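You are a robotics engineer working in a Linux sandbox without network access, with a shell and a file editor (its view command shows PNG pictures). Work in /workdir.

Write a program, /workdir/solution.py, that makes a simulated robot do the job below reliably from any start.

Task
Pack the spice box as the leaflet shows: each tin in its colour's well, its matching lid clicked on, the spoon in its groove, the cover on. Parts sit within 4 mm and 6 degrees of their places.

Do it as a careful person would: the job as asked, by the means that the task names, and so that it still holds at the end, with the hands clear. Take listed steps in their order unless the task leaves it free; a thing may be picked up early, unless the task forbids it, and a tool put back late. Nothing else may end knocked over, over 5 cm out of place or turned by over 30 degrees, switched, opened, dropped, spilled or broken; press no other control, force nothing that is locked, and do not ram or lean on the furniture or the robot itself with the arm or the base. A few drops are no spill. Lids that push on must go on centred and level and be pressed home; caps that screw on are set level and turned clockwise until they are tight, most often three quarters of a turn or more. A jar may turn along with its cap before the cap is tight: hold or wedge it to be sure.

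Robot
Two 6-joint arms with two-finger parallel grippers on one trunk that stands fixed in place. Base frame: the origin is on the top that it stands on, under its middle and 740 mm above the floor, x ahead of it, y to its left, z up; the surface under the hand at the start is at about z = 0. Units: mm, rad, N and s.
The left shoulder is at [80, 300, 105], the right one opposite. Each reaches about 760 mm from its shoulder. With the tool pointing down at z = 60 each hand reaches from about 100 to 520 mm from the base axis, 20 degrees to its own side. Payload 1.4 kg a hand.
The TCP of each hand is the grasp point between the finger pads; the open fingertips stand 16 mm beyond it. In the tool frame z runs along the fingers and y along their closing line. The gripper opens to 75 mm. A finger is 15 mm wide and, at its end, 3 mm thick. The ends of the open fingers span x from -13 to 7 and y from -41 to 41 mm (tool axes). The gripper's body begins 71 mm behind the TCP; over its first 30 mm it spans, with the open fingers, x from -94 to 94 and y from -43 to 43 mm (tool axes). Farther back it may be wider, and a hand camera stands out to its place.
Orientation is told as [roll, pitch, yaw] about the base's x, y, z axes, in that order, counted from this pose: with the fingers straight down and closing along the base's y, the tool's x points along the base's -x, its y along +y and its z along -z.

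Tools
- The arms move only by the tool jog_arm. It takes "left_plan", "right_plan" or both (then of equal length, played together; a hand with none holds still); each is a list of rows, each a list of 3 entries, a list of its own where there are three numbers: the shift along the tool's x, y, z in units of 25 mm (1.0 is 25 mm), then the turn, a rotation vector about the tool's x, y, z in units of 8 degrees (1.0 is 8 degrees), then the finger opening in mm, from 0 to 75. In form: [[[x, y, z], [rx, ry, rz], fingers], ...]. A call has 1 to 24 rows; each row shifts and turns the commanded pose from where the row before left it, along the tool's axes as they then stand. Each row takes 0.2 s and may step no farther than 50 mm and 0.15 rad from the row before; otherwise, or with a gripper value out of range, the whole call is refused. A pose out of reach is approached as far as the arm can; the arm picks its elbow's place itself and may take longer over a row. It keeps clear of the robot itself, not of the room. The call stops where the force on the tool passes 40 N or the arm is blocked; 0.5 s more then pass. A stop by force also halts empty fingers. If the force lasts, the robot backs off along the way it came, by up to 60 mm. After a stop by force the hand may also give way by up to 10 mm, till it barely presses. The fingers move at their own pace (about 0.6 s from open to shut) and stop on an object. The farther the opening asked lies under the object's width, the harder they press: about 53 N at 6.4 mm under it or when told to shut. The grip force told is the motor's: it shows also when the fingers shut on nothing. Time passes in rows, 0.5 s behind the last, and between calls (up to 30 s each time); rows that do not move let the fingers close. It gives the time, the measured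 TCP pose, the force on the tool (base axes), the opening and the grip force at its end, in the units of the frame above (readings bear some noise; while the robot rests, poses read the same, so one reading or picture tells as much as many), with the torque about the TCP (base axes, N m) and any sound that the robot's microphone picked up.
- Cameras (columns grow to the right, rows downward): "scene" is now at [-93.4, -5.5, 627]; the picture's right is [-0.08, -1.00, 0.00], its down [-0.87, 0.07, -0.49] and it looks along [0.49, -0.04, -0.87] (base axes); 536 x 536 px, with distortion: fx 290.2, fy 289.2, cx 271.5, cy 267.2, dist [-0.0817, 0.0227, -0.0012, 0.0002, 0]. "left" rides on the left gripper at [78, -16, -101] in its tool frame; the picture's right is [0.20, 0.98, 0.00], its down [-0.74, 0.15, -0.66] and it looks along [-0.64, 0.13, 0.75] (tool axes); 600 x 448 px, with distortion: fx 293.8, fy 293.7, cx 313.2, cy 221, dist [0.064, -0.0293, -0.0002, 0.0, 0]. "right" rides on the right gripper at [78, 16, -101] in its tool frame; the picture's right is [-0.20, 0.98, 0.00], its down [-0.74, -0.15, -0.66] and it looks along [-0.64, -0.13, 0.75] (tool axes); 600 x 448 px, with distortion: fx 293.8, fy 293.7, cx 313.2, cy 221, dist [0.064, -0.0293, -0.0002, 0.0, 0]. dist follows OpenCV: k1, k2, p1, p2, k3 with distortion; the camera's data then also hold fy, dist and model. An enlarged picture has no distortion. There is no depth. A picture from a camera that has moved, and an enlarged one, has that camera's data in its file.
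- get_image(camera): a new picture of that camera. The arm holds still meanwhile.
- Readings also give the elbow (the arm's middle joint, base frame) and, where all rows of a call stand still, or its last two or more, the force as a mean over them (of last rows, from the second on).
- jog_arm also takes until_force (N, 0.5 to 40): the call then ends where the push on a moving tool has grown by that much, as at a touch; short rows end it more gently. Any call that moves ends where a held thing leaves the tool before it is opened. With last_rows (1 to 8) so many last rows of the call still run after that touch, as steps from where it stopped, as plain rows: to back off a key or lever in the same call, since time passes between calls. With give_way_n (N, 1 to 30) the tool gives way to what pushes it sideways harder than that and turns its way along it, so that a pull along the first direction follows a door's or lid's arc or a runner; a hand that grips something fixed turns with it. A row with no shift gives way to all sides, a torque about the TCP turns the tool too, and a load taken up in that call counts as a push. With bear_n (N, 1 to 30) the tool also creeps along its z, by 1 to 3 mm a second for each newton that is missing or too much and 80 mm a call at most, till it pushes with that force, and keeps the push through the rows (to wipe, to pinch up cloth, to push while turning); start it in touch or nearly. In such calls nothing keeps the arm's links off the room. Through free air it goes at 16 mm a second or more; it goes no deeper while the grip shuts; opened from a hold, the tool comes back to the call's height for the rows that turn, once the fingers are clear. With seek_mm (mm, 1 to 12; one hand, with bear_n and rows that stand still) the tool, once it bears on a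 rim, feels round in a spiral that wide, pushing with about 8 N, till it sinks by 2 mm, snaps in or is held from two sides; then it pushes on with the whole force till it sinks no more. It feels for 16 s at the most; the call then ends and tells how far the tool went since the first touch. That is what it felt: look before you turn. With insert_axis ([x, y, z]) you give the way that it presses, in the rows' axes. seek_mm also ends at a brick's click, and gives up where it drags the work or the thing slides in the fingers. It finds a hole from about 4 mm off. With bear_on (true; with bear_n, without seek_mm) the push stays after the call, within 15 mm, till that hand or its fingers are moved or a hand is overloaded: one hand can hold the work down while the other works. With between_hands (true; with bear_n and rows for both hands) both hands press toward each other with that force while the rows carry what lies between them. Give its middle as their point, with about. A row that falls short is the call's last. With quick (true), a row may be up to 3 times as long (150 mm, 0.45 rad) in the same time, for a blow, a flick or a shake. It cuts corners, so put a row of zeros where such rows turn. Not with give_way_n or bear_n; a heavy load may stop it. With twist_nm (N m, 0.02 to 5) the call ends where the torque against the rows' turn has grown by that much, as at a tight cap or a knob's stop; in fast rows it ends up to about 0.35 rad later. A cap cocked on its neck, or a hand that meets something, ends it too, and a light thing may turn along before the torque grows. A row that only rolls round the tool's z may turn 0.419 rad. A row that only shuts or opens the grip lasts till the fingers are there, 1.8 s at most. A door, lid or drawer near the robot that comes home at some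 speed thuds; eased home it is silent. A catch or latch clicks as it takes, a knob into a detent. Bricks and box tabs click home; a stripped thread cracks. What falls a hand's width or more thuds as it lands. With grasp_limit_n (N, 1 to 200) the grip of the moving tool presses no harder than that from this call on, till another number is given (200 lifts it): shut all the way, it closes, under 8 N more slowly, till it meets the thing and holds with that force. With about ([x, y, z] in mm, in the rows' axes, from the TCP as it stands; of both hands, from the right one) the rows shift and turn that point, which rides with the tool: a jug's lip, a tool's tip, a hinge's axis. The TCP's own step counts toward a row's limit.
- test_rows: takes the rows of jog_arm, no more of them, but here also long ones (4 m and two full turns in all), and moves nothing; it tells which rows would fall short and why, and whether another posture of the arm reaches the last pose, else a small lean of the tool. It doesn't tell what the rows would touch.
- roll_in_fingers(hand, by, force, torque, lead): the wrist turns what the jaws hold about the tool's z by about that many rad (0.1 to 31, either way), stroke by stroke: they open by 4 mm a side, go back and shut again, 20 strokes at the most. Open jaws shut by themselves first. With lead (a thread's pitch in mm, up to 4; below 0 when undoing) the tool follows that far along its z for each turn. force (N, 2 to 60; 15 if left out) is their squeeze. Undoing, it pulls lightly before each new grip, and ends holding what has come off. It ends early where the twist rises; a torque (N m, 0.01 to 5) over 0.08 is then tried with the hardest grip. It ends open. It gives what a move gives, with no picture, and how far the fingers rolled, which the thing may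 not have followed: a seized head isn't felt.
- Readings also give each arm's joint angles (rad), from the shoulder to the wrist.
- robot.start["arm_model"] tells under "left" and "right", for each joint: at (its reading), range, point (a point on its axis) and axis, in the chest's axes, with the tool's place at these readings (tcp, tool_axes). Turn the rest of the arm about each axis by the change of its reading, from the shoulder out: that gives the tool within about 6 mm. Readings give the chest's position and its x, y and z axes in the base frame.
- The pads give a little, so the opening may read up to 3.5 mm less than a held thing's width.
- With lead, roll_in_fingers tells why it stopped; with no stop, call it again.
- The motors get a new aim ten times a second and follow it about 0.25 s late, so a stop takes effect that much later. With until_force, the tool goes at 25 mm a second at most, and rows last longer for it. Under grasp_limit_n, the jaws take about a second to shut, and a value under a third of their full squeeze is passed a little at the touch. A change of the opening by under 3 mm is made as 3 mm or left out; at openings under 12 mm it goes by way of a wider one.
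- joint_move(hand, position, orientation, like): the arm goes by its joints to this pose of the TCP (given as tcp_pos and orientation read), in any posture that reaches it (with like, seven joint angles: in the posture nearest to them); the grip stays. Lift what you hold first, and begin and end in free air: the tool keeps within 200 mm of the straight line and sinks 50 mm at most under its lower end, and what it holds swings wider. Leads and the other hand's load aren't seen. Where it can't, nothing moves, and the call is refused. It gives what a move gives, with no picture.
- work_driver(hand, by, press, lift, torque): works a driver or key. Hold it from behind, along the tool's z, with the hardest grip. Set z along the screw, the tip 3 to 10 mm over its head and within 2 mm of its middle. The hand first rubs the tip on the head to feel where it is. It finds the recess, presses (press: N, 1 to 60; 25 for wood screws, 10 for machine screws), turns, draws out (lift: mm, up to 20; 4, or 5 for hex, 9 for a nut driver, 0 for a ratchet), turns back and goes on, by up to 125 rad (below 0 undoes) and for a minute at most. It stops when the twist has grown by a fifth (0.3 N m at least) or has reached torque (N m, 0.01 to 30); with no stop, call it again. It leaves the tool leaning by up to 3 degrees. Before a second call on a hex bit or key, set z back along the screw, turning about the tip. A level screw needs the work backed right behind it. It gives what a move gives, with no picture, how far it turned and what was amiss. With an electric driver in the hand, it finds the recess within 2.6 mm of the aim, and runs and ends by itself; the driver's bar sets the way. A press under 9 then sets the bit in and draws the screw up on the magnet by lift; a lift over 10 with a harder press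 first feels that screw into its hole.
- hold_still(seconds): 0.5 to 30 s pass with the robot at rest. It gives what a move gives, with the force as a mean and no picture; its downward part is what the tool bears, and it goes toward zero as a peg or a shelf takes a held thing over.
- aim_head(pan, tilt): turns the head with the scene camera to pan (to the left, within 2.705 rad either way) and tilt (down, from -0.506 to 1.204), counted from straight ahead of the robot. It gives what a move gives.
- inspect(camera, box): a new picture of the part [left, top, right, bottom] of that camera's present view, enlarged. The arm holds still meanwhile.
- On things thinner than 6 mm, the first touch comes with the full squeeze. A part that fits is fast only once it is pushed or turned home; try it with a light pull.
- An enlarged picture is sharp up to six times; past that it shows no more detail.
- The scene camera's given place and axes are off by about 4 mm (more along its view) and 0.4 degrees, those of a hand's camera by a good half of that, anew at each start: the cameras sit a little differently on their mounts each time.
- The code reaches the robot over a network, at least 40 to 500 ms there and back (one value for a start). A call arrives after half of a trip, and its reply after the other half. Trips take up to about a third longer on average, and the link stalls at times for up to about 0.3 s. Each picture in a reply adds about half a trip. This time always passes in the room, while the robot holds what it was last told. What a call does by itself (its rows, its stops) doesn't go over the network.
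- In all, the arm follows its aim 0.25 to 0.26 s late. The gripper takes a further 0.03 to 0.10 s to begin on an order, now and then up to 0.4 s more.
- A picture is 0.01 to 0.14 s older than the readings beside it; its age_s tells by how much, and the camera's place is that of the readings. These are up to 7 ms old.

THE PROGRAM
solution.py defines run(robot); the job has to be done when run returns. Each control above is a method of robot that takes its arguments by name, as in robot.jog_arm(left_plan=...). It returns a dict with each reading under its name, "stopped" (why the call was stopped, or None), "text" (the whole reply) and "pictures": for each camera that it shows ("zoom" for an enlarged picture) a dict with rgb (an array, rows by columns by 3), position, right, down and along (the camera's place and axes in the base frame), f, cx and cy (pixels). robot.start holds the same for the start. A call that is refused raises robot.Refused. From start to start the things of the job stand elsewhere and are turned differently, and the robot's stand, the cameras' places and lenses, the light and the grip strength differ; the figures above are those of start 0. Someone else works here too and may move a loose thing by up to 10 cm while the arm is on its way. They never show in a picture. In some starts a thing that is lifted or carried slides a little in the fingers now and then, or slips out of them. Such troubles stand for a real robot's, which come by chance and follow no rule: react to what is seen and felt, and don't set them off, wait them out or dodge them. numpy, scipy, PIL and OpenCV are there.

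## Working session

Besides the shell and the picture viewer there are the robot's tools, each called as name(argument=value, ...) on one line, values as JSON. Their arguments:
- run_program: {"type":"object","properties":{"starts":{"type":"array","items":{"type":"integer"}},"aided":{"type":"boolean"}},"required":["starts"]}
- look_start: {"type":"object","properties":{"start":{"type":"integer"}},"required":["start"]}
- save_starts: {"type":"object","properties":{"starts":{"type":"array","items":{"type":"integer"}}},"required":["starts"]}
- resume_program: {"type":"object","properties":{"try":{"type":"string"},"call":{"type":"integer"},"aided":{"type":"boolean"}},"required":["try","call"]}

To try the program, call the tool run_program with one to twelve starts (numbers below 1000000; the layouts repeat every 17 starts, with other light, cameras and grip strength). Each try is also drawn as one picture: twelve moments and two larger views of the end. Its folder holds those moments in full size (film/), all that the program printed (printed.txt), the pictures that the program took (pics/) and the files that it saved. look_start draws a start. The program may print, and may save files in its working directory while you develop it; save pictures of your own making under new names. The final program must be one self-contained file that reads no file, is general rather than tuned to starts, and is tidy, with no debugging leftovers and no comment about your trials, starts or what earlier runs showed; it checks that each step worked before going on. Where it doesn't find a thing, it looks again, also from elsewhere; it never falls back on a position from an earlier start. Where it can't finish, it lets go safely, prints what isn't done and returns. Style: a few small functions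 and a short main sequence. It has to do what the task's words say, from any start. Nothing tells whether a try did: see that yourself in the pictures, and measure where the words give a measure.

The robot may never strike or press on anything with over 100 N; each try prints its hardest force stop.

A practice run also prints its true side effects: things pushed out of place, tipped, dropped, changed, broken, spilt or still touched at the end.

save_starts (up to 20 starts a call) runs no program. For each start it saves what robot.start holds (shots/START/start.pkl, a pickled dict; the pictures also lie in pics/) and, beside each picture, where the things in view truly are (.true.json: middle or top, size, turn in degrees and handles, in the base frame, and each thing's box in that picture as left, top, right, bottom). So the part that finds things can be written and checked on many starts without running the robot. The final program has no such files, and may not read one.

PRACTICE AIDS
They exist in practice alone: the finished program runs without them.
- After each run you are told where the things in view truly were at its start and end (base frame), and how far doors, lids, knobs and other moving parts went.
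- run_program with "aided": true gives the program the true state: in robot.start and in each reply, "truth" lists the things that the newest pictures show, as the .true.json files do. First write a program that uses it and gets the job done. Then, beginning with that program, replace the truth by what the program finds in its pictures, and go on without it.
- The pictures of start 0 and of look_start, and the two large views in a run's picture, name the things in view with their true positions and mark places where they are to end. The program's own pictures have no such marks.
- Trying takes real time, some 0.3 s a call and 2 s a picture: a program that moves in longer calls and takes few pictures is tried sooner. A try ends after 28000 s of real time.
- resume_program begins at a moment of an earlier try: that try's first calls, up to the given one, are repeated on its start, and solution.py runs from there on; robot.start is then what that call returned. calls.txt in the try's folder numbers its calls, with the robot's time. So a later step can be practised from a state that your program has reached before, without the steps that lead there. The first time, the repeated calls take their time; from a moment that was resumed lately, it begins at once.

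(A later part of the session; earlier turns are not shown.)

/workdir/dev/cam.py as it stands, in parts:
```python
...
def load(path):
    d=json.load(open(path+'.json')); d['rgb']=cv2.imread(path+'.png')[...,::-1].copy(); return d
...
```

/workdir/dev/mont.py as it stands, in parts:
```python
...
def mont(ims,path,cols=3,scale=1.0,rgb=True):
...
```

```bash
cd /workdir; cat runs/008_*/out.txt | cut -c1-200
```

```text
right [290.  50. 170.] right hand would fall short: row 3, 4 (row 3: the arm would meet the other arm; short by 9.0 mm and 0.087 rad; no clear posture reaches the last pose from here; it does with the
right [290.  50. 170.] right hand would fall short: row 3, 4 (row 3: the arm would meet the other arm; short by 9.0 mm and 0.105 rad; no clear posture reaches the last pose from here; it does with the
right [290.  50. 170.] right hand would fall short: row 3, 4 (row 3: the arm would meet the other arm; short by 8.0 mm and 0.087 rad; no clear posture reaches the last pose from here; it does with the
right [290.  50. 170.] right hand would fall short: row 3, 4 (row 3: the arm would meet the other arm; short by 8.0 mm and 0.087 rad; no clear posture reaches the last pose from here; it does with the
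right [290.  50. 170.] right hand would fall short: row 3, 4 (row 3: the arm would meet the other arm; short by 9.0 mm and 0.087 rad; no clear posture reaches the last pose from here; it does with the
right [290.  50. 170.] right hand would fall short: row 3, 4 (row 3: the arm would meet the other arm; short by 10.0 mm and 0.105 rad; no clear posture reaches the last pose from here; it does with th
right [290.  50. 170.] right hand would fall short: row 3, 4 (row 3: the arm would meet the other arm; short by 8.0 mm and 0.087 rad; no clear posture reaches the last pose from here; it does with the
right [290.  50. 170.] right hand would fall short: row 3, 4 (row 3: the arm would meet the other arm; short by 9.0 mm and 0.105 rad; no clear posture reaches the last pose from here; it does with the
right [290.  50. 170.] right hand would fall short: row 3, 4 (row 3: the arm would meet the other arm; short by 5.0 mm and 0.052 rad; no clear posture reaches the last pose from here; it does with the
right [290.  50. 170.] right hand would fall short: row 3, 4 (row 3: the arm would meet the other arm; short by 8.0 mm and 0.087 rad; no clear posture reaches the last pose from here; it does with the
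```

```bash
cd /workdir && ls -la . dev runs && cat dev/core.py dev/surv.py
```

```text
.:
total 40
drwxr-xr-x  8 agent agent 4096 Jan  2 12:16 .
drwxr-xr-x 22 root  root  4096 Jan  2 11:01 ..
drwxr-xr-x  2 agent agent 4096 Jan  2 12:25 dev
drwxr-xr-x  2 agent agent 4096 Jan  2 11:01 pics
drwxr-xr-x 21 agent agent 4096 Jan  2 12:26 runs
drwxr-xr-x 19 agent agent 4096 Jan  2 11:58 shots
-rw-r--r--  1 agent agent 3884 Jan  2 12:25 solution.py
drwxr-xr-x  3 agent agent 4096 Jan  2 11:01 start0
drwxr-xr-x  2 agent agent 4096 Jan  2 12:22 tmp

dev:
total 44
drwxr-xr-x 2 agent agent 4096 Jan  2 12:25 .
drwxr-xr-x 8 agent agent 4096 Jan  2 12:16 ..
-rw-r--r-- 1 agent agent 5349 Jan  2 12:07 an1.py
-rw-r--r-- 1 agent agent 1778 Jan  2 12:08 an2.py
-rw-r--r-- 1 agent agent 2050 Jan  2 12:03 base_exp.py
-rw-r--r-- 1 agent agent 1468 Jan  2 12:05 cam.py
-rw-r--r-- 1 agent agent 1269 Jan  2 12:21 core.py
-rw-r--r-- 1 agent agent 1982 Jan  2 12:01 kin.py
-rw-r--r-- 1 agent agent  513 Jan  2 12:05 mont.py
-rw-r--r-- 1 agent agent 2615 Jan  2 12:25 surv.py

runs:
total 84
drwxr-xr-x 21 agent agent 4096 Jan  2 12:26 .
drwxr-xr-x  8 agent agent 4096 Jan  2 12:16 ..
drwxr-xr-x  4 agent agent 4096 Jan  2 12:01 002_start14
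drwxr-xr-x  4 agent agent 4096 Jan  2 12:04 003_start0
drwxr-xr-x  4 agent agent 4096 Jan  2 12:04 003_start14
drwxr-xr-x  4 agent agent 4096 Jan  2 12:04 003_start8
drwxr-xr-x  4 agent agent 4096 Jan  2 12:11 004_start2
drwxr-xr-x  4 agent agent 4096 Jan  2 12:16 005_start5
drwxr-xr-x  4 agent agent 4096 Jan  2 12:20 006_start5
drwxr-xr-x  4 agent agent 4096 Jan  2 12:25 007_start13
drwxr-xr-x  4 agent agent 4096 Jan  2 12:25 007_start7
drwxr-xr-x  4 agent agent 4096 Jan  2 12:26 008_start0
drwxr-xr-x  4 agent agent 4096 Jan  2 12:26 008_start1
drwxr-xr-x  4 agent agent 4096 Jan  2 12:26 008_start11
drwxr-xr-x  4 agent agent 4096 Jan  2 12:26 008_start12
drwxr-xr-x  4 agent agent 4096 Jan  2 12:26 008_start15
drwxr-xr-x  4 agent agent 4096 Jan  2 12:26 008_start3
drwxr-xr-x  4 agent agent 4096 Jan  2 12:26 008_start4
drwxr-xr-x  4 agent agent 4096 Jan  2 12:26 008_start5
drwxr-xr-x  4 agent agent 4096 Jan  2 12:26 008_start8
drwxr-xr-x  4 agent agent 4096 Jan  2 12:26 008_start9
import numpy as np
import cv2
from scipy.optimize import least_squares

UP = np.array([0.0, 0.0, 1.0])


def turn(vector):
    return cv2.Rodrigues(np.asarray(vector, float))[0]


def turn_of(rotation):
    return cv2.Rodrigues(np.ascontiguousarray(rotation[:3, :3]))[0].ravel()


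def frame(position=(0, 0, 0), rotation=np.eye(3)):
    pose = np.eye(4)
    pose[:3, :3], pose[:3, 3] = rotation, position
    return pose


def carry(pose, points):
    return np.asarray(points, float) @ pose[:3, :3].T + pose[:3, 3]


def unit(v):
    return v / (np.linalg.norm(v, axis=-1, keepdims=True) + 1e-9)


inv = np.linalg.inv


def sample(image, uv):
    flat = np.float32(uv).reshape(-1, 2)
    padded = np.resize(flat, (len(flat) // 1000 + 1, 1000, 2))
    values = cv2.remap(image, padded, None, cv2.INTER_LINEAR).reshape(-1, *image.shape[2:])
    return values[:len(flat)].reshape(*uv.shape[:-1], *image.shape[2:])


def arc(radius, z, angles, centre=(0, 0)):
    c, s = np.cos(angles), np.sin(angles)
    return np.c_[centre[0] + radius * c, centre[1] + radius * s, z + 0 * c, -s, c, 0 * c]


def line(a, b, count):
    a, b = np.array(a, float), np.array(b, float)
    return np.c_[a + np.outer((np.arange(count) + 0.5) / count, b - a), np.tile(unit(b - a), (count, 1))]
from scipy.spatial.transform import Rotation as Rot
import pickle
JOINTS = [0, 1, 3, 4, 5, 6]
DOWN = np.diag([-1.0, 1.0, -1.0])
LOG=[]
def hand_pose(position, yaw, lean, roll=0.0):
    yaw, lean, roll = np.radians([yaw, lean, roll])
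    return frame(position, turn(UP * yaw) @ turn([0, -lean, 0]) @ turn([roll, 0, 0]) @ DOWN)
def gap(a, b):
    return np.r_[b[:3, 3] - a[:3, 3], turn_of(b[:3, :3] @ a[:3, :3].T)]
class Arm:
    def __init__(self, robot, side):
        self.robot, self.side = robot, side
        model, chest = robot.start['arm_model'][side], np.array(robot.start['chest position'])
        self.rest, self.limits = np.array(model['at'])[JOINTS], np.array(model['range'])[JOINTS]
        self.points, self.axes = np.array(model['point'])[JOINTS] + chest, unit(np.array(model['axis'])[JOINTS])
        self.tool = frame(model['tcp'] + chest, turn(turn_of(np.array(model['tool_axes']).T)))
        self.aim=self.tool; self.last=robot.start; self.grip=75
    def go(self,T):
        g=gap(self.aim,T); n=int(max(1,np.ceil(np.linalg.norm(g[:3])/40),np.ceil(np.linalg.norm(g[3:])/.14))); rows=[]; A=self.aim
        for k in range(1,n+1):
            B=frame(self.aim[:3,3]+g[:3]*k/n,turn(g[3:]*k/n)@self.aim[:3,:3]); D=inv(A)@B; A=B
            rows.append([(D[:3,3]/25).tolist(),(np.degrees(turn_of(D))/8).tolist(),self.grip])
        t=self.robot.test_rows(**{self.side+'_plan':rows[:24]})['text']
        if 'short' in t and 'would fall short' in t: print(self.side,T[:3,3],t); return False
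        for i in range(0,n,24): self.last=self.robot.jog_arm(**{self.side+'_plan':rows[i:i+24]})
        self.aim=T
        if self.last['stopped']: print(self.last['stopped'])
        return True
    def pic(self,box=(0,0,600,448)):
        r=self.robot.inspect(camera=self.side,box=list(box))
        LOG.append(dict(kind='pic',side=self.side,pic=r['pictures']['zoom'],truth=r.get('truth'),r={k:v for k,v in self.last.items() if k not in('pictures','truth')}))
def run(robot):
    import sys; sys.stdout=open('out.txt','w')
    L,R=Arm(robot,'left'),Arm(robot,'right')
    for A,poses in ((L,[((330,200,170),-20,10),((340,110,170),0,15),((400,150,150),-60,20),((450,300,170),0,20),((300,330,200),5,10),((230,330,160),5,10),((165,315,140),5,7),((170,130,180),-58,5)]),
                    (R,[((330,-20,160),15,15),((340,40,160),50,20),((290,50,170),80,15),((150,-170,180),55,5),((165,-320,140),-10,7),((300,-310,200),0,10),((450,-370,170),-10,20)])):
        for p,yaw,lean in poses:
            if A.go(hand_pose(p,yaw,lean)): A.pic()
    pickle.dump(dict(start=robot.start,log=LOG),open('log.pkl','wb'))
```

```bash
cd /workdir && cat dev/kin.py dev/cam.py dev/mont.py dev/an1.py dev/an2.py
```

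```text
import numpy as np, pickle
from scipy.spatial.transform import Rotation as Rot
from scipy.optimize import least_squares
DOWN=np.diag([-1.,1.,-1.])
J=[0,1,3,4,5,6]
class Kin:
    def __init__(s,m,chest):
        s.at=np.array(m['at'])[J]; s.rng=np.array(m['range'])[J]; s.pt=np.array(m['point'])[J]+chest
        s.ax=np.array(m['axis'])[J]; s.ax/=np.linalg.norm(s.ax,axis=1)[:,None]
        s.tcp=np.array(m['tcp'])+chest; s.R=Rot.from_matrix(np.array(m['tool_axes']).T).as_matrix()
    def fk(s,q,full=False):
        R=np.eye(3); t=np.zeros(3); pts=[];axs=[]
        for i in range(6):
            pts.append(R@s.pt[i]+t); axs.append(R@s.ax[i])
            Ri=Rot.from_rotvec(s.ax[i]*(q[i]-s.at[i])).as_matrix()
            t=t+R@(s.pt[i]-Ri@s.pt[i]); R=R@Ri
        if full: return R@s.tcp+t,R@s.R,np.array(pts),np.array(axs)
        return R@s.tcp+t,R@s.R
    def ik(s,p,R,q0=None):
        q=np.array(s.at if q0 is None else q0,float)
        for it in range(40):
            p1,R1,pts,axs=s.fk(q,True)
            e=np.r_[p-p1,200*Rot.from_matrix(R@R1.T).as_rotvec()]
            if np.abs(e).max()<0.02: break
            Jm=np.vstack([np.cross(axs,p1-pts).T,200*axs.T])
            dq=np.linalg.solve(Jm.T@Jm+25*np.eye(6),Jm.T@e)
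            q=np.clip(q+dq*min(1,0.4/np.abs(dq).max()),s.rng[:,0],s.rng[:,1])
        return q,np.abs(e).max()
def ori(yaw,lean,roll=0): return Rot.from_euler('xyz',[roll,-lean,yaw]).as_matrix()@DOWN
if __name__=='__main__':
    s=pickle.load(open('shots/0/start.pkl','rb'))
    k=Kin(s['arm_model']['left'],np.array(s['chest position']))
    for lean in [-10,0,10,15,20,25,30,35,40,45]:
        out=[]
        for z in [15,35,60,90,120,150,200,250]:
            ok=[]
            for r in range(40,720,10):
                q,e=k.ik(np.array([60+r,300,z]),ori(0,np.radians(lean)))
                if e<0.5 and q[2]>0.45: ok.append(r)
            out.append(f"z{z}:{min(ok)}-{max(ok)}" if ok else f"z{z}:none")
        print(lean,' '.join(out))
import numpy as np, cv2, json, pickle
from scipy.spatial.transform import Rotation as Rot
class Cam:
    def __init__(s,pic):
        s.rgb=pic['rgb']; s.p=np.array(pic['position'],float)
        s.R=Rot.from_matrix(np.array([pic['right'],pic['down'],pic['along']]).T).as_matrix()
        s.f=np.array([pic['f'],pic.get('fy',pic['f'])]); s.c=np.array([pic['cx'],pic['cy']]); s.d=np.array(pic.get('dist',np.zeros(5)),float)
    def proj(s,X):
        Y=(np.asarray(X,float)-s.p)@s.R; z=np.maximum(Y[...,2],1e-3); x=Y[...,0]/z; y=Y[...,1]/z
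        r2=np.minimum(x*x+y*y,2.5); k1,k2,p1,p2,k3=s.d; g=1+r2*(k1+r2*(k2+r2*k3))
        return np.stack([x*g+2*p1*x*y+p2*(r2+2*x*x),y*g+p1*(r2+2*y*y)+2*p2*x*y],-1)*s.f+s.c
    def ray(s,uv):
        K=np.array([[s.f[0],0,s.c[0]],[0,s.f[1],s.c[1]],[0,0,1]])
        n=cv2.undistortPoints(np.array(uv,float).reshape(-1,1,2),K,s.d).reshape(-1,2)
        return np.c_[n,np.ones(len(n))]@s.R.T
    def on(s,uv,z):
        d=s.ray(uv); return s.p+d*((z-s.p[2])/d[:,2])[:,None]
def load(path):
    d=json.load(open(path+'.json')); d['rgb']=cv2.imread(path+'.png')[...,::-1].copy(); return d
def rect(c,centre,yaw,z,half,res):
    n=int(2*half/res); g=(np.arange(n)-(n-1)/2)*res
    A,B=np.meshgrid(-g,-g,indexing='ij')
    X=np.stack([centre[0]+A*np.cos(yaw)-B*np.sin(yaw),centre[1]+A*np.sin(yaw)+B*np.cos(yaw),np.full_like(A,z)],-1)
    uv=c.proj(X).astype(np.float32)
    return cv2.remap(c.rgb,uv[...,0],uv[...,1],cv2.INTER_CUBIC)
import cv2,numpy as np
def mont(ims,path,cols=3,scale=1.0,rgb=True):
    ims=[cv2.resize(i,None,fx=scale,fy=scale,interpolation=cv2.INTER_AREA) if scale!=1 else i for i in ims]
    h=max(i.shape[0] for i in ims); w=max(i.shape[1] for i in ims)
    rows=-(-len(ims)//cols); out=np.zeros((rows*h,cols*w,3),np.uint8)
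    for k,i in enumerate(ims):
        if i.ndim==2: i=np.dstack([i]*3)
        out[k//cols*h:k//cols*h+i.shape[0],k%cols*w:k%cols*w+i.shape[1]]=i
    cv2.imwrite(path,out[...,::-1] if rgb else out)
import sys; sys.path.insert(0,'/workdir/dev')
from cam import *; from mont import mont
import copy
DOWN=np.diag([-1.,1.,-1.])
WELLS={'yellow':(77,60),'black':(77,0),'red':(77,-60),'green':(17,60),'white':(17,0),'brown':(17,-60),'orange':(-43,60),'purple':(-43,0),'blue':(-43,-60)}
RING={'yellow':(203,163,42),'black':(55,52,52),'red':(172,52,48),'green':(62,110,58),'white':(215,203,190),'orange':(203,102,42),'purple':(102,68,122),'blue':(66,88,145)}
WOOD=(118,76,50)
lg=lambda c:np.log(np.asarray(c,np.float32)+12)
def samp(im,uv):
    sh=uv.shape[:-1]; u=uv.reshape(-1,2).astype(np.float32); n=len(u); pad=(-n)%1000
    u=np.vstack([u,np.zeros((pad,2),np.float32)]).reshape(-1,1000,2)
    o=cv2.remap(im,u,None,cv2.INTER_LINEAR,borderMode=cv2.BORDER_CONSTANT)
    return o.reshape(-1,*im.shape[2:])[:n].reshape(*sh,*im.shape[2:])
def circ(c,r,z,n):
    a=np.arange(n)*2*np.pi/n
    return np.c_[c[0]+r*np.cos(a),c[1]+r*np.sin(a),np.full(n,z)],np.c_[np.cos(a),np.sin(a),np.zeros(n)]
def free_mask(side):
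    m=np.ones((448,600),np.uint8)
    if side=='left': P=[[(228,150),(238,165),(195,362),(318,362),(325,335),(372,335),(372,260),(385,183),(398,183),(450,265),(495,305),(545,380),(545,448),(85,448),(85,380),(42,300),(75,262),(160,232)]]
    else: P=[[(398,158),(440,200),(490,250),(550,275),(580,320),(535,410),(535,448),(100,448),(85,380),(130,305),(180,265),(226,192),(243,192),(256,260),(258,345),(305,345),(316,378),(430,378),(392,175)]]
    cv2.fillPoly(m,[np.array(p) for p in P],0)
    return cv2.erode(m,np.ones((9,9),np.uint8),borderValue=0).astype(np.float32)
def fit_box(c,side,Rb,tb,dbg=False):
    """returns camera pose in the box frame"""
    c=copy.copy(c); c.p=Rb.T@(c.p-tb); c.R=Rb.T@c.R
    mask=free_mask(side); L=lg(cv2.GaussianBlur(c.rgb,(0,0),1.0))
    X=[];N=[];D=[]
    for k,col in RING.items():
        x,n=circ(WELLS[k],27.8,28,48); d=lg(col)-lg(WOOD); X.append(x);N.append(n);D.append(np.tile(d/np.linalg.norm(d),(len(x),1)))
    X,N,D=map(np.vstack,(X,N,D))
    best=(-1e9,)
    for roll in np.radians([-6,-3,0,3,6]):
      for dz in (-12,0,12):
        c2=copy.copy(c); c2.R=c.R@Rot.from_rotvec([0,0,roll]).as_matrix(); c2.p=c.p+[0,0,dz]
        g=np.radians(np.arange(-8,8.1,0.5)); rv=np.array([[a,b,0] for a in g for b in g]); Rs=Rot.from_rotvec(rv).as_matrix()
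        def pr(P):
            Y=(P-c2.p)@c2.R; Y=np.einsum('nj,kji->kni',Y,Rs); return c2.proj(Y@c2.R.T+c2.p)
        ui=pr((X-1.8*N)[::3]); uo=pr((X+2*N)[::3])
        sc=(np.clip(((samp(L,ui)-samp(L,uo))*D[::3]).sum(-1),-.4,.4)*samp(mask,ui)*samp(mask,uo)).sum(1)
        i=sc.argmax()
        if sc[i]>best[0]: best=(sc[i],c2.R@Rs[i],c2.p)
    c.R,c.p=best[1:]
    F=cv2.GaussianBlur(c.rgb.astype(np.float32),(0,0),0.7); T=np.cross([0,0,1],N)
    for reach in (7,5,3,3,2,2):
        uv=c.proj(X); t=c.proj(X+.1*T)-uv; n=np.c_[-t[:,1],t[:,0]]; n/=np.linalg.norm(n,axis=1)[:,None]
        n*=np.sign(((c.proj(X+.1*N)-uv)*n).sum(1))[:,None]
        s=np.arange(-reach-1,reach+1.01,0.5); U=uv[:,None]+s[None,:,None]*n[:,None]
        pf=samp(F,U); ok=samp(mask,U).min(1)>.99
        dc=np.exp(lg(WOOD))*0+np.vstack([np.tile(np.subtract(col,WOOD)/np.linalg.norm(np.subtract(col,WOOD)),(48,1)) for col in RING.values()])
        gq=((pf[:,:-2]-pf[:,2:])*dc[:,None]).sum(-1); i=gq[:,1:-1].argmax(1)+1; r_=np.arange(len(i))
        a,b,e=gq[r_,i-1],gq[r_,i],gq[r_,i+1]; ok&=(b>=a)&(b>=e)&(b>5)
        off=s[i+1]+0.5*0.5*(a-e)/np.minimum(a-2*b+e,-1e-6); tgt=uv+off[:,None]*n
        for it in range(4):
            def res(d):
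                c3=copy.copy(c); c3.R=Rot.from_rotvec(d[3:]).as_matrix()@c.R; c3.p=c.p+d[:3]
                return ((c3.proj(X)-tgt)*n).sum(1)[ok]
            r0=res(np.zeros(6)); st=np.array([.01]*3+[1e-4]*3); Jm=np.array([(res(np.eye(6)[k]*st[k])-r0)/st[k] for k in range(6)]).T
            w=1/(1+(r0/(reach/5))**2)**2; d=-np.linalg.solve(Jm.T@(Jm*w[:,None])+1e-6*np.eye(6),Jm.T@(w*r0))
            c.R=Rot.from_rotvec(d[3:]).as_matrix()@c.R; c.p=c.p+d[:3]
    im=c.rgb.copy()
    for u,o in zip(c.proj(X),ok): cv2.circle(im,tuple(np.clip(u,-999,999).round().astype(int)),1,(0,255,0) if o else (255,0,0),-1)
    return c,(np.abs(r0)<.7).sum(),np.median(np.abs(r0)),im
if __name__=='__main__':
    run,st=sys.argv[1],int(sys.argv[2])
    box=json.load(open(f'/workdir/shots/{st%17}/pics/000_scene.true.json'))['things'][0]
    Rb=Rot.from_euler('z',box['yaw']+90,degrees=True).as_matrix(); tb=np.array([*box['centre'][:2],0])
    ims=[];out=[]
    f=lambda v:' '.join(f'{x:6.1f}' for x in v)
    for l in pickle.load(open(f'/workdir/runs/{run}_start{st}/log.pkl','rb')):
        if l['kind']!='pic': continue
        a=l['side']; c=Cam(l['pic']); r=l['r']
        pm=np.array(r[a+'_tcp_pos']);Rm=Rot.from_euler('xyz',r[a+'_orientation']).as_matrix()@DOWN
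        try: c2,n,med,im=fit_box(c,a,Rb,tb)
        except Exception as e: continue
        if n<90: continue
        Rc=Rb@c2.R; pc=Rb@c2.p+tb; dR=Rc@c.R.T; pt=pc+dR@(pm-c.p); ims.append(im)
        print(a[0],f(pm),'|',f(np.degrees(r[a+'_orientation'])),'| n',n,f'{med:.2f}','| dtcp',f(pt-pm),'| rot(tool)',f(np.degrees(Rm.T@Rot.from_matrix(dR).as_rotvec())))
        out.append(dict(side=a,q=r[a+'_joint angles'],pm=pm,Rm=Rm,pt=pt,Rt=dR@Rm,n=n))
    pickle.dump(out,open(f'/workdir/tmp/true_{run}_{st}.pkl','wb'))
    mont(ims[::2][:9],'/workdir/tmp/a.png',3,0.8)
import sys; sys.path.insert(0,'/workdir/dev')
from kin import *
np.set_printoptions(suppress=True,linewidth=200,precision=2)
def run(run,st,back,flex):
    s=pickle.load(open(f'/workdir/shots/{st}/start.pkl','rb'))
    K={a:Kin(s['arm_model'][a],np.array(s['chest position'])) for a in('left','right')}
    D=[d for d in pickle.load(open(f'/workdir/tmp/true_{run}_{st}.pkl','rb')) if d['n']>190]
    for d in D: d['qm']=K[d['side']].ik(d['pm'],d['Rm'])[0]
    def res(x,show=False):
        out=[]
        Rb=Rot.from_rotvec([0,0,x[2]]).as_matrix(); cb=np.array([400,110,0])
        for d in D:
            o=3 if d['side']=='left' else 19; k=K[d['side']]
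            p,R,pts,axs=k.fk(d['qm'],True)
            tau=np.cross(p-pts,[0,0,-1]); tau=(tau*axs).sum(1)/400
            dq=x[o:o+6].copy()
            if flex: dq[1:4]+=x[o+12:o+15]*tau[1:4]
            p,R=k.fk(d['qm']+dq)
            cam=np.array([78,0,-101.])
            Rm=Rot.from_rotvec(x[o+9:o+12]).as_matrix()
            p=p+R@(cam+x[o+6:o+9]-Rm@cam); R=R@Rm
            pt=Rb@(d['pt']-cb)+cb+[x[0],x[1],0]; Rt=Rb@d['Rt']
            e=np.r_[(p-pt)/0.5,np.degrees(Rot.from_matrix(R@Rt.T).as_rotvec())/0.15]; out.append(e)
            if show: print(d['side'][0],e[:3]*.5,e[3:]*.15)
        pri=np.r_[.5,.5,.008,np.tile(np.r_[[.04]*6,[2]*3,[.005]*3,[.02]*3,1],2)]
        return np.r_[np.concatenate(out),x/pri]
    x=least_squares(res,np.zeros(35),x_scale='jac').x
    e=res(x)[:6*len(D)].reshape(-1,6)
    print(st,'flex',flex,'rms',np.sqrt((e**2).mean(0))*[.5,.5,.5,.15,.15,.15])
    for o in(3,19): print('   dq',np.degrees(x[o:o+6]),'cam',x[o+6:o+9],np.degrees(x[o+9:o+12]),'flex',np.degrees(x[o+12:o+15]))
    return x,res
for st in (14,0,8):
    for flex in (0,1): x,res=run('003',st,0,flex)
res(x,True)
```

```bash
cd /workdir && cat > tmp/m.py <<'E'
import sys; sys.path.insert(0,'dev')
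import pickle,numpy as np
from mont import mont
d=pickle.load(open('runs/008_start3/log.pkl','rb'))
mont([l['pic']['rgb'] for l in d['log']][:12],'tmp/a.png',3,0.85)
print(d['log'][0]['truth'])
print({k:v for k,v in d['log'][0]['pic'].items() if k!='rgb'})
print(d['start'].keys())
print(d['start']['arm_model']['left'])
E
python tmp/m.py
```

```text
[{'name': 'spice box', 'centre': [396.0, 108.0, 14.0], 'size': [208.0, 242.0, 28.0], 'yaw': -89.0, 'tilt': 0, 'foot_top_z': [0.0, 28.0]}, {'name': 'yellow turmeric tin', 'centre': [347.0, 273.0, 20.0], 'size': [44.0, 44.0, 40.0], 'yaw': -90.0, 'tilt': 0, 'foot_top_z': [0.0, 40.0]}, {'name': 'black pepper tin', 'centre': [340.0, -391.0, 20.0], 'size': [44.0, 44.0, 40.0], 'yaw': -85.0, 'tilt': 0, 'foot_top_z': [0.0, 40.0]}, {'name': 'red chilli tin', 'centre': [442.0, 385.0, 20.0], 'size': [44.0, 44.0, 40.0], 'yaw': -114.0, 'tilt': 0, 'foot_top_z': [0.0, 40.0]}, {'name': 'green fennel tin', 'centre': [228.0, 280.0, 20.0], 'size': [44.0, 44.0, 40.0], 'yaw': -110.0, 'tilt': 0, 'foot_top_z': [0.0, 40.0]}, {'name': 'white salt tin', 'centre': [407.0, -388.0, 20.0], 'size': [44.0, 44.0, 40.0], 'yaw': -93.0, 'tilt': 0, 'foot_top_z': [0.0, 40.0]}, {'name': 'brown cumin tin', 'centre': [359.0, 370.0, 20.0], 'size': [44.0, 44.0, 40.0], 'yaw': -103.0, 'tilt': 0, 'foot_top_z': [0.0, 40.0]}, {'name': 'orange sambar tin', 'centre': [218.0, -366.0, 20.0], 'size': [44.0, 44.0, 40.0], 'yaw': -99.0, 'tilt': 0, 'foot_top_z': [0.0, 40.0]}, {'name': 'purple mustard tin', 'centre': [442.0, 290.0, 20.0], 'size': [44.0, 44.0, 40.0], 'yaw': -76.0, 'tilt': 0, 'foot_top_z': [0.0, 40.0]}, {'name': 'blue dal tin', 'centre': [241.0, 380.0, 20.0], 'size': [44.0, 44.0, 40.0], 'yaw': -99.0, 'tilt': 0, 'foot_top_z': [0.0, 40.0]}, {'name': 'spice spoon', 'centre':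 [560.0, 170.0, 10.0], 'size': [102.0, 21.0, 19.0], 'yaw': -76.0, 'tilt': 0, 'foot_top_z': [0.0, 19.0]}, {'name': 'spice box cover', 'centre': [399.0, -238.0, 40.0], 'size': [208.0, 242.0, 80.0], 'yaw': -88.0, 'tilt': 0, 'foot_top_z': [0.0, 80.0]}, {'name': 'yellow tin lid', 'centre': [184.0, 207.0, 12.0], 'size': [50.0, 50.0, 24.0], 'yaw': 12.0, 'tilt': 0, 'foot_top_z': [0.0, 24.0]}, {'name': 'black tin lid', 'centre': [491.0, -72.0, 12.0], 'size': [50.0, 50.0, 24.0], 'yaw': 22.0, 'tilt': 0, 'foot_top_z': [0.0, 24.0]}, {'name': 'red tin lid', 'centre': [512.0, 273.0, 12.0], 'size': [50.0, 50.0, 24.0], 'yaw': 0.0, 'tilt': 0, 'foot_top_z': [0.0, 24.0]}, {'name': 'green tin lid', 'centre': [102.0, -107.0, 12.0], 'size': [50.0, 50.0, 24.0], 'yaw': 34.0, 'tilt': 0, 'foot_top_z': [0.0, 24.0]}]
{'position': array([238.2, 216.8, 255.9]), 'right': array([ 0.138 ,  0.9896, -0.0409]), 'down': array([ 0.6369, -0.057 ,  0.7688]), 'along': array([ 0.7586, -0.1322, -0.6381]), 'f': 300.5, 'cx': 313.4, 'cy': 220.2, 'age_s': 0.028}
dict_keys(['stopped', 'text', 't', 'left_tcp_pos', 'left_orientation', 'left_wrist_force', 'left_moment', 'left_grip_width', 'left_grasp_force', 'left_joint angles', 'left_elbow', 'right_tcp_pos', 'right_orientation', 'right_wrist_force', 'right_moment', 'right_grip_width', 'right_grasp_force', 'right_joint angles', 'right_elbow', 'chest position', 'chest axes', 'truth', 'pictures', 'arm_model'])
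{'at': [0.00977, 0.43424, 0.0, 1.30428, 1.40935, 1.56469, 0.00995], 'range': [[-2.58309, 3.01942], [-1.53589, 2.05949], [0.0, 0.0], [0.03491, 3.05433], [-1.53589, 1.53589], [0.03491, 3.10669], [-2.05949, 2.05949]], 'point': [[60.0, 300.0, -40.9], [80.0, 299.8, 0.0], [80.0, 299.8, 0.0], [191.1, 298.7, 239.5], [442.6, 296.3, 257.8], [481.7, 295.9, 183.5], [441.9, 296.1, 148.5]], 'axis': [[0.0, 0.0, -1.0], [0.0097, 1.0, 0.0], [0.0, 0.0, 0.0], [0.0097, 1.0, 0.0], [0.0097, 1.0, 0.0], [0.9999, -0.0097, -0.0065], [0.0065, 0.0061, 1.0]], 'slides': [False, False, False, False, False, False, False], 'tcp': [397.1, 295.3, 17.7], 'tool_axes': [[-1.0, -0.0002, 0.0065], [-0.0003, 1.0, -0.0061], [-0.0065, -0.0061, -1.0]]}
```

View /workdir/tmp/a.png

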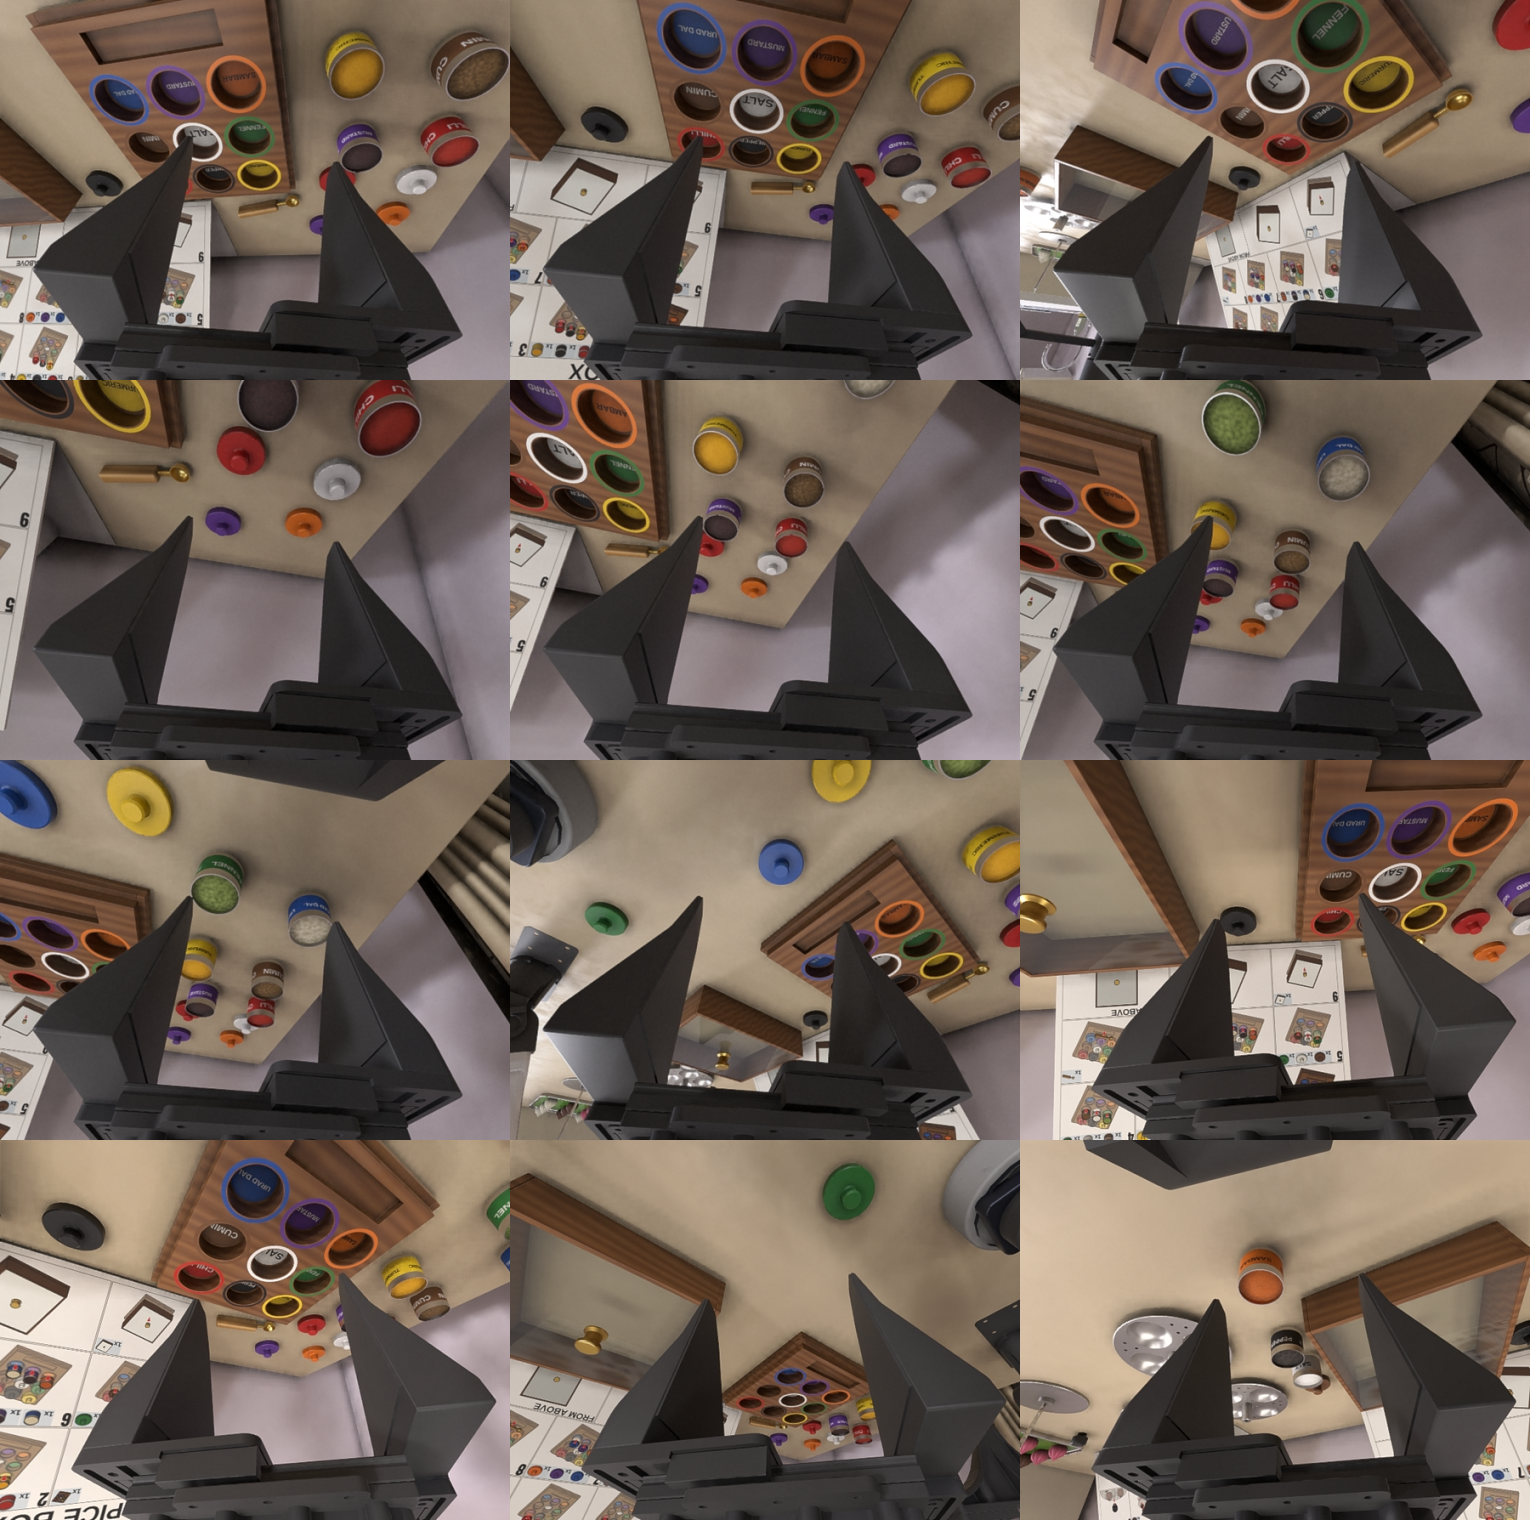

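```bash
cd /workdir && cat > tmp/m.py <<'E'
import sys; sys.path.insert(0,'dev')
import pickle,numpy as np,cv2
from mont import mont
ims=[]
for s in range(17):
    d=pickle.load(open(f'shots/{s}/start.pkl','rb'))
    for side in('left','right'):
        im=d['pictures'][side]['rgb']; ims.append(im[:300])
        print(s,side[0],np.median(im[:150].reshape(-1,3),0),end=' | ')
    print()
mont(ims,'tmp/a.png',6,0.42)
E
python tmp/m.py
```

```text
0 l [121. 100.  70.] | 0 r [137. 123.  96.] | 
1 l [132. 104.  74.] | 1 r [148. 128.  96.] | 
2 l [133. 112.  88.] | 2 r [117. 108.  90.] | 
3 l [116.  96.  77.] | 3 r [114. 101.  85.] | 
4 l [126. 104.  80.] | 4 r [159. 141. 115.] | 
5 l [111.  91.  68.] | 5 r [106.  98.  80.] | 
6 l [108.  88.  67.] | 6 r [130. 118.  96.] | 
7 l [113.  94.  74.] | 7 r [138. 157. 140.] | 
8 l [111.  99.  81.] | 8 r [124. 118. 101.] | 
9 l [140. 108.  80.] | 9 r [133. 122.  97.] | 
10 l [133. 106.  81.] | 10 r [137. 124. 100.] | 
11 l [116.  91.  66.] | 11 r [146. 125.  98.] | 
12 l [134. 100.  72.] | 12 r [151. 133. 103.] | 
13 l [126. 101.  82.] | 13 r [150. 133. 108.] | 
14 l [117.  92.  70.] | 14 r [149. 132. 106.] | 
15 l [101.  89.  73.] | 15 r [116. 102.  83.] | 
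16 l [145. 118.  86.] | 16 r [169. 146. 110.] | 
```

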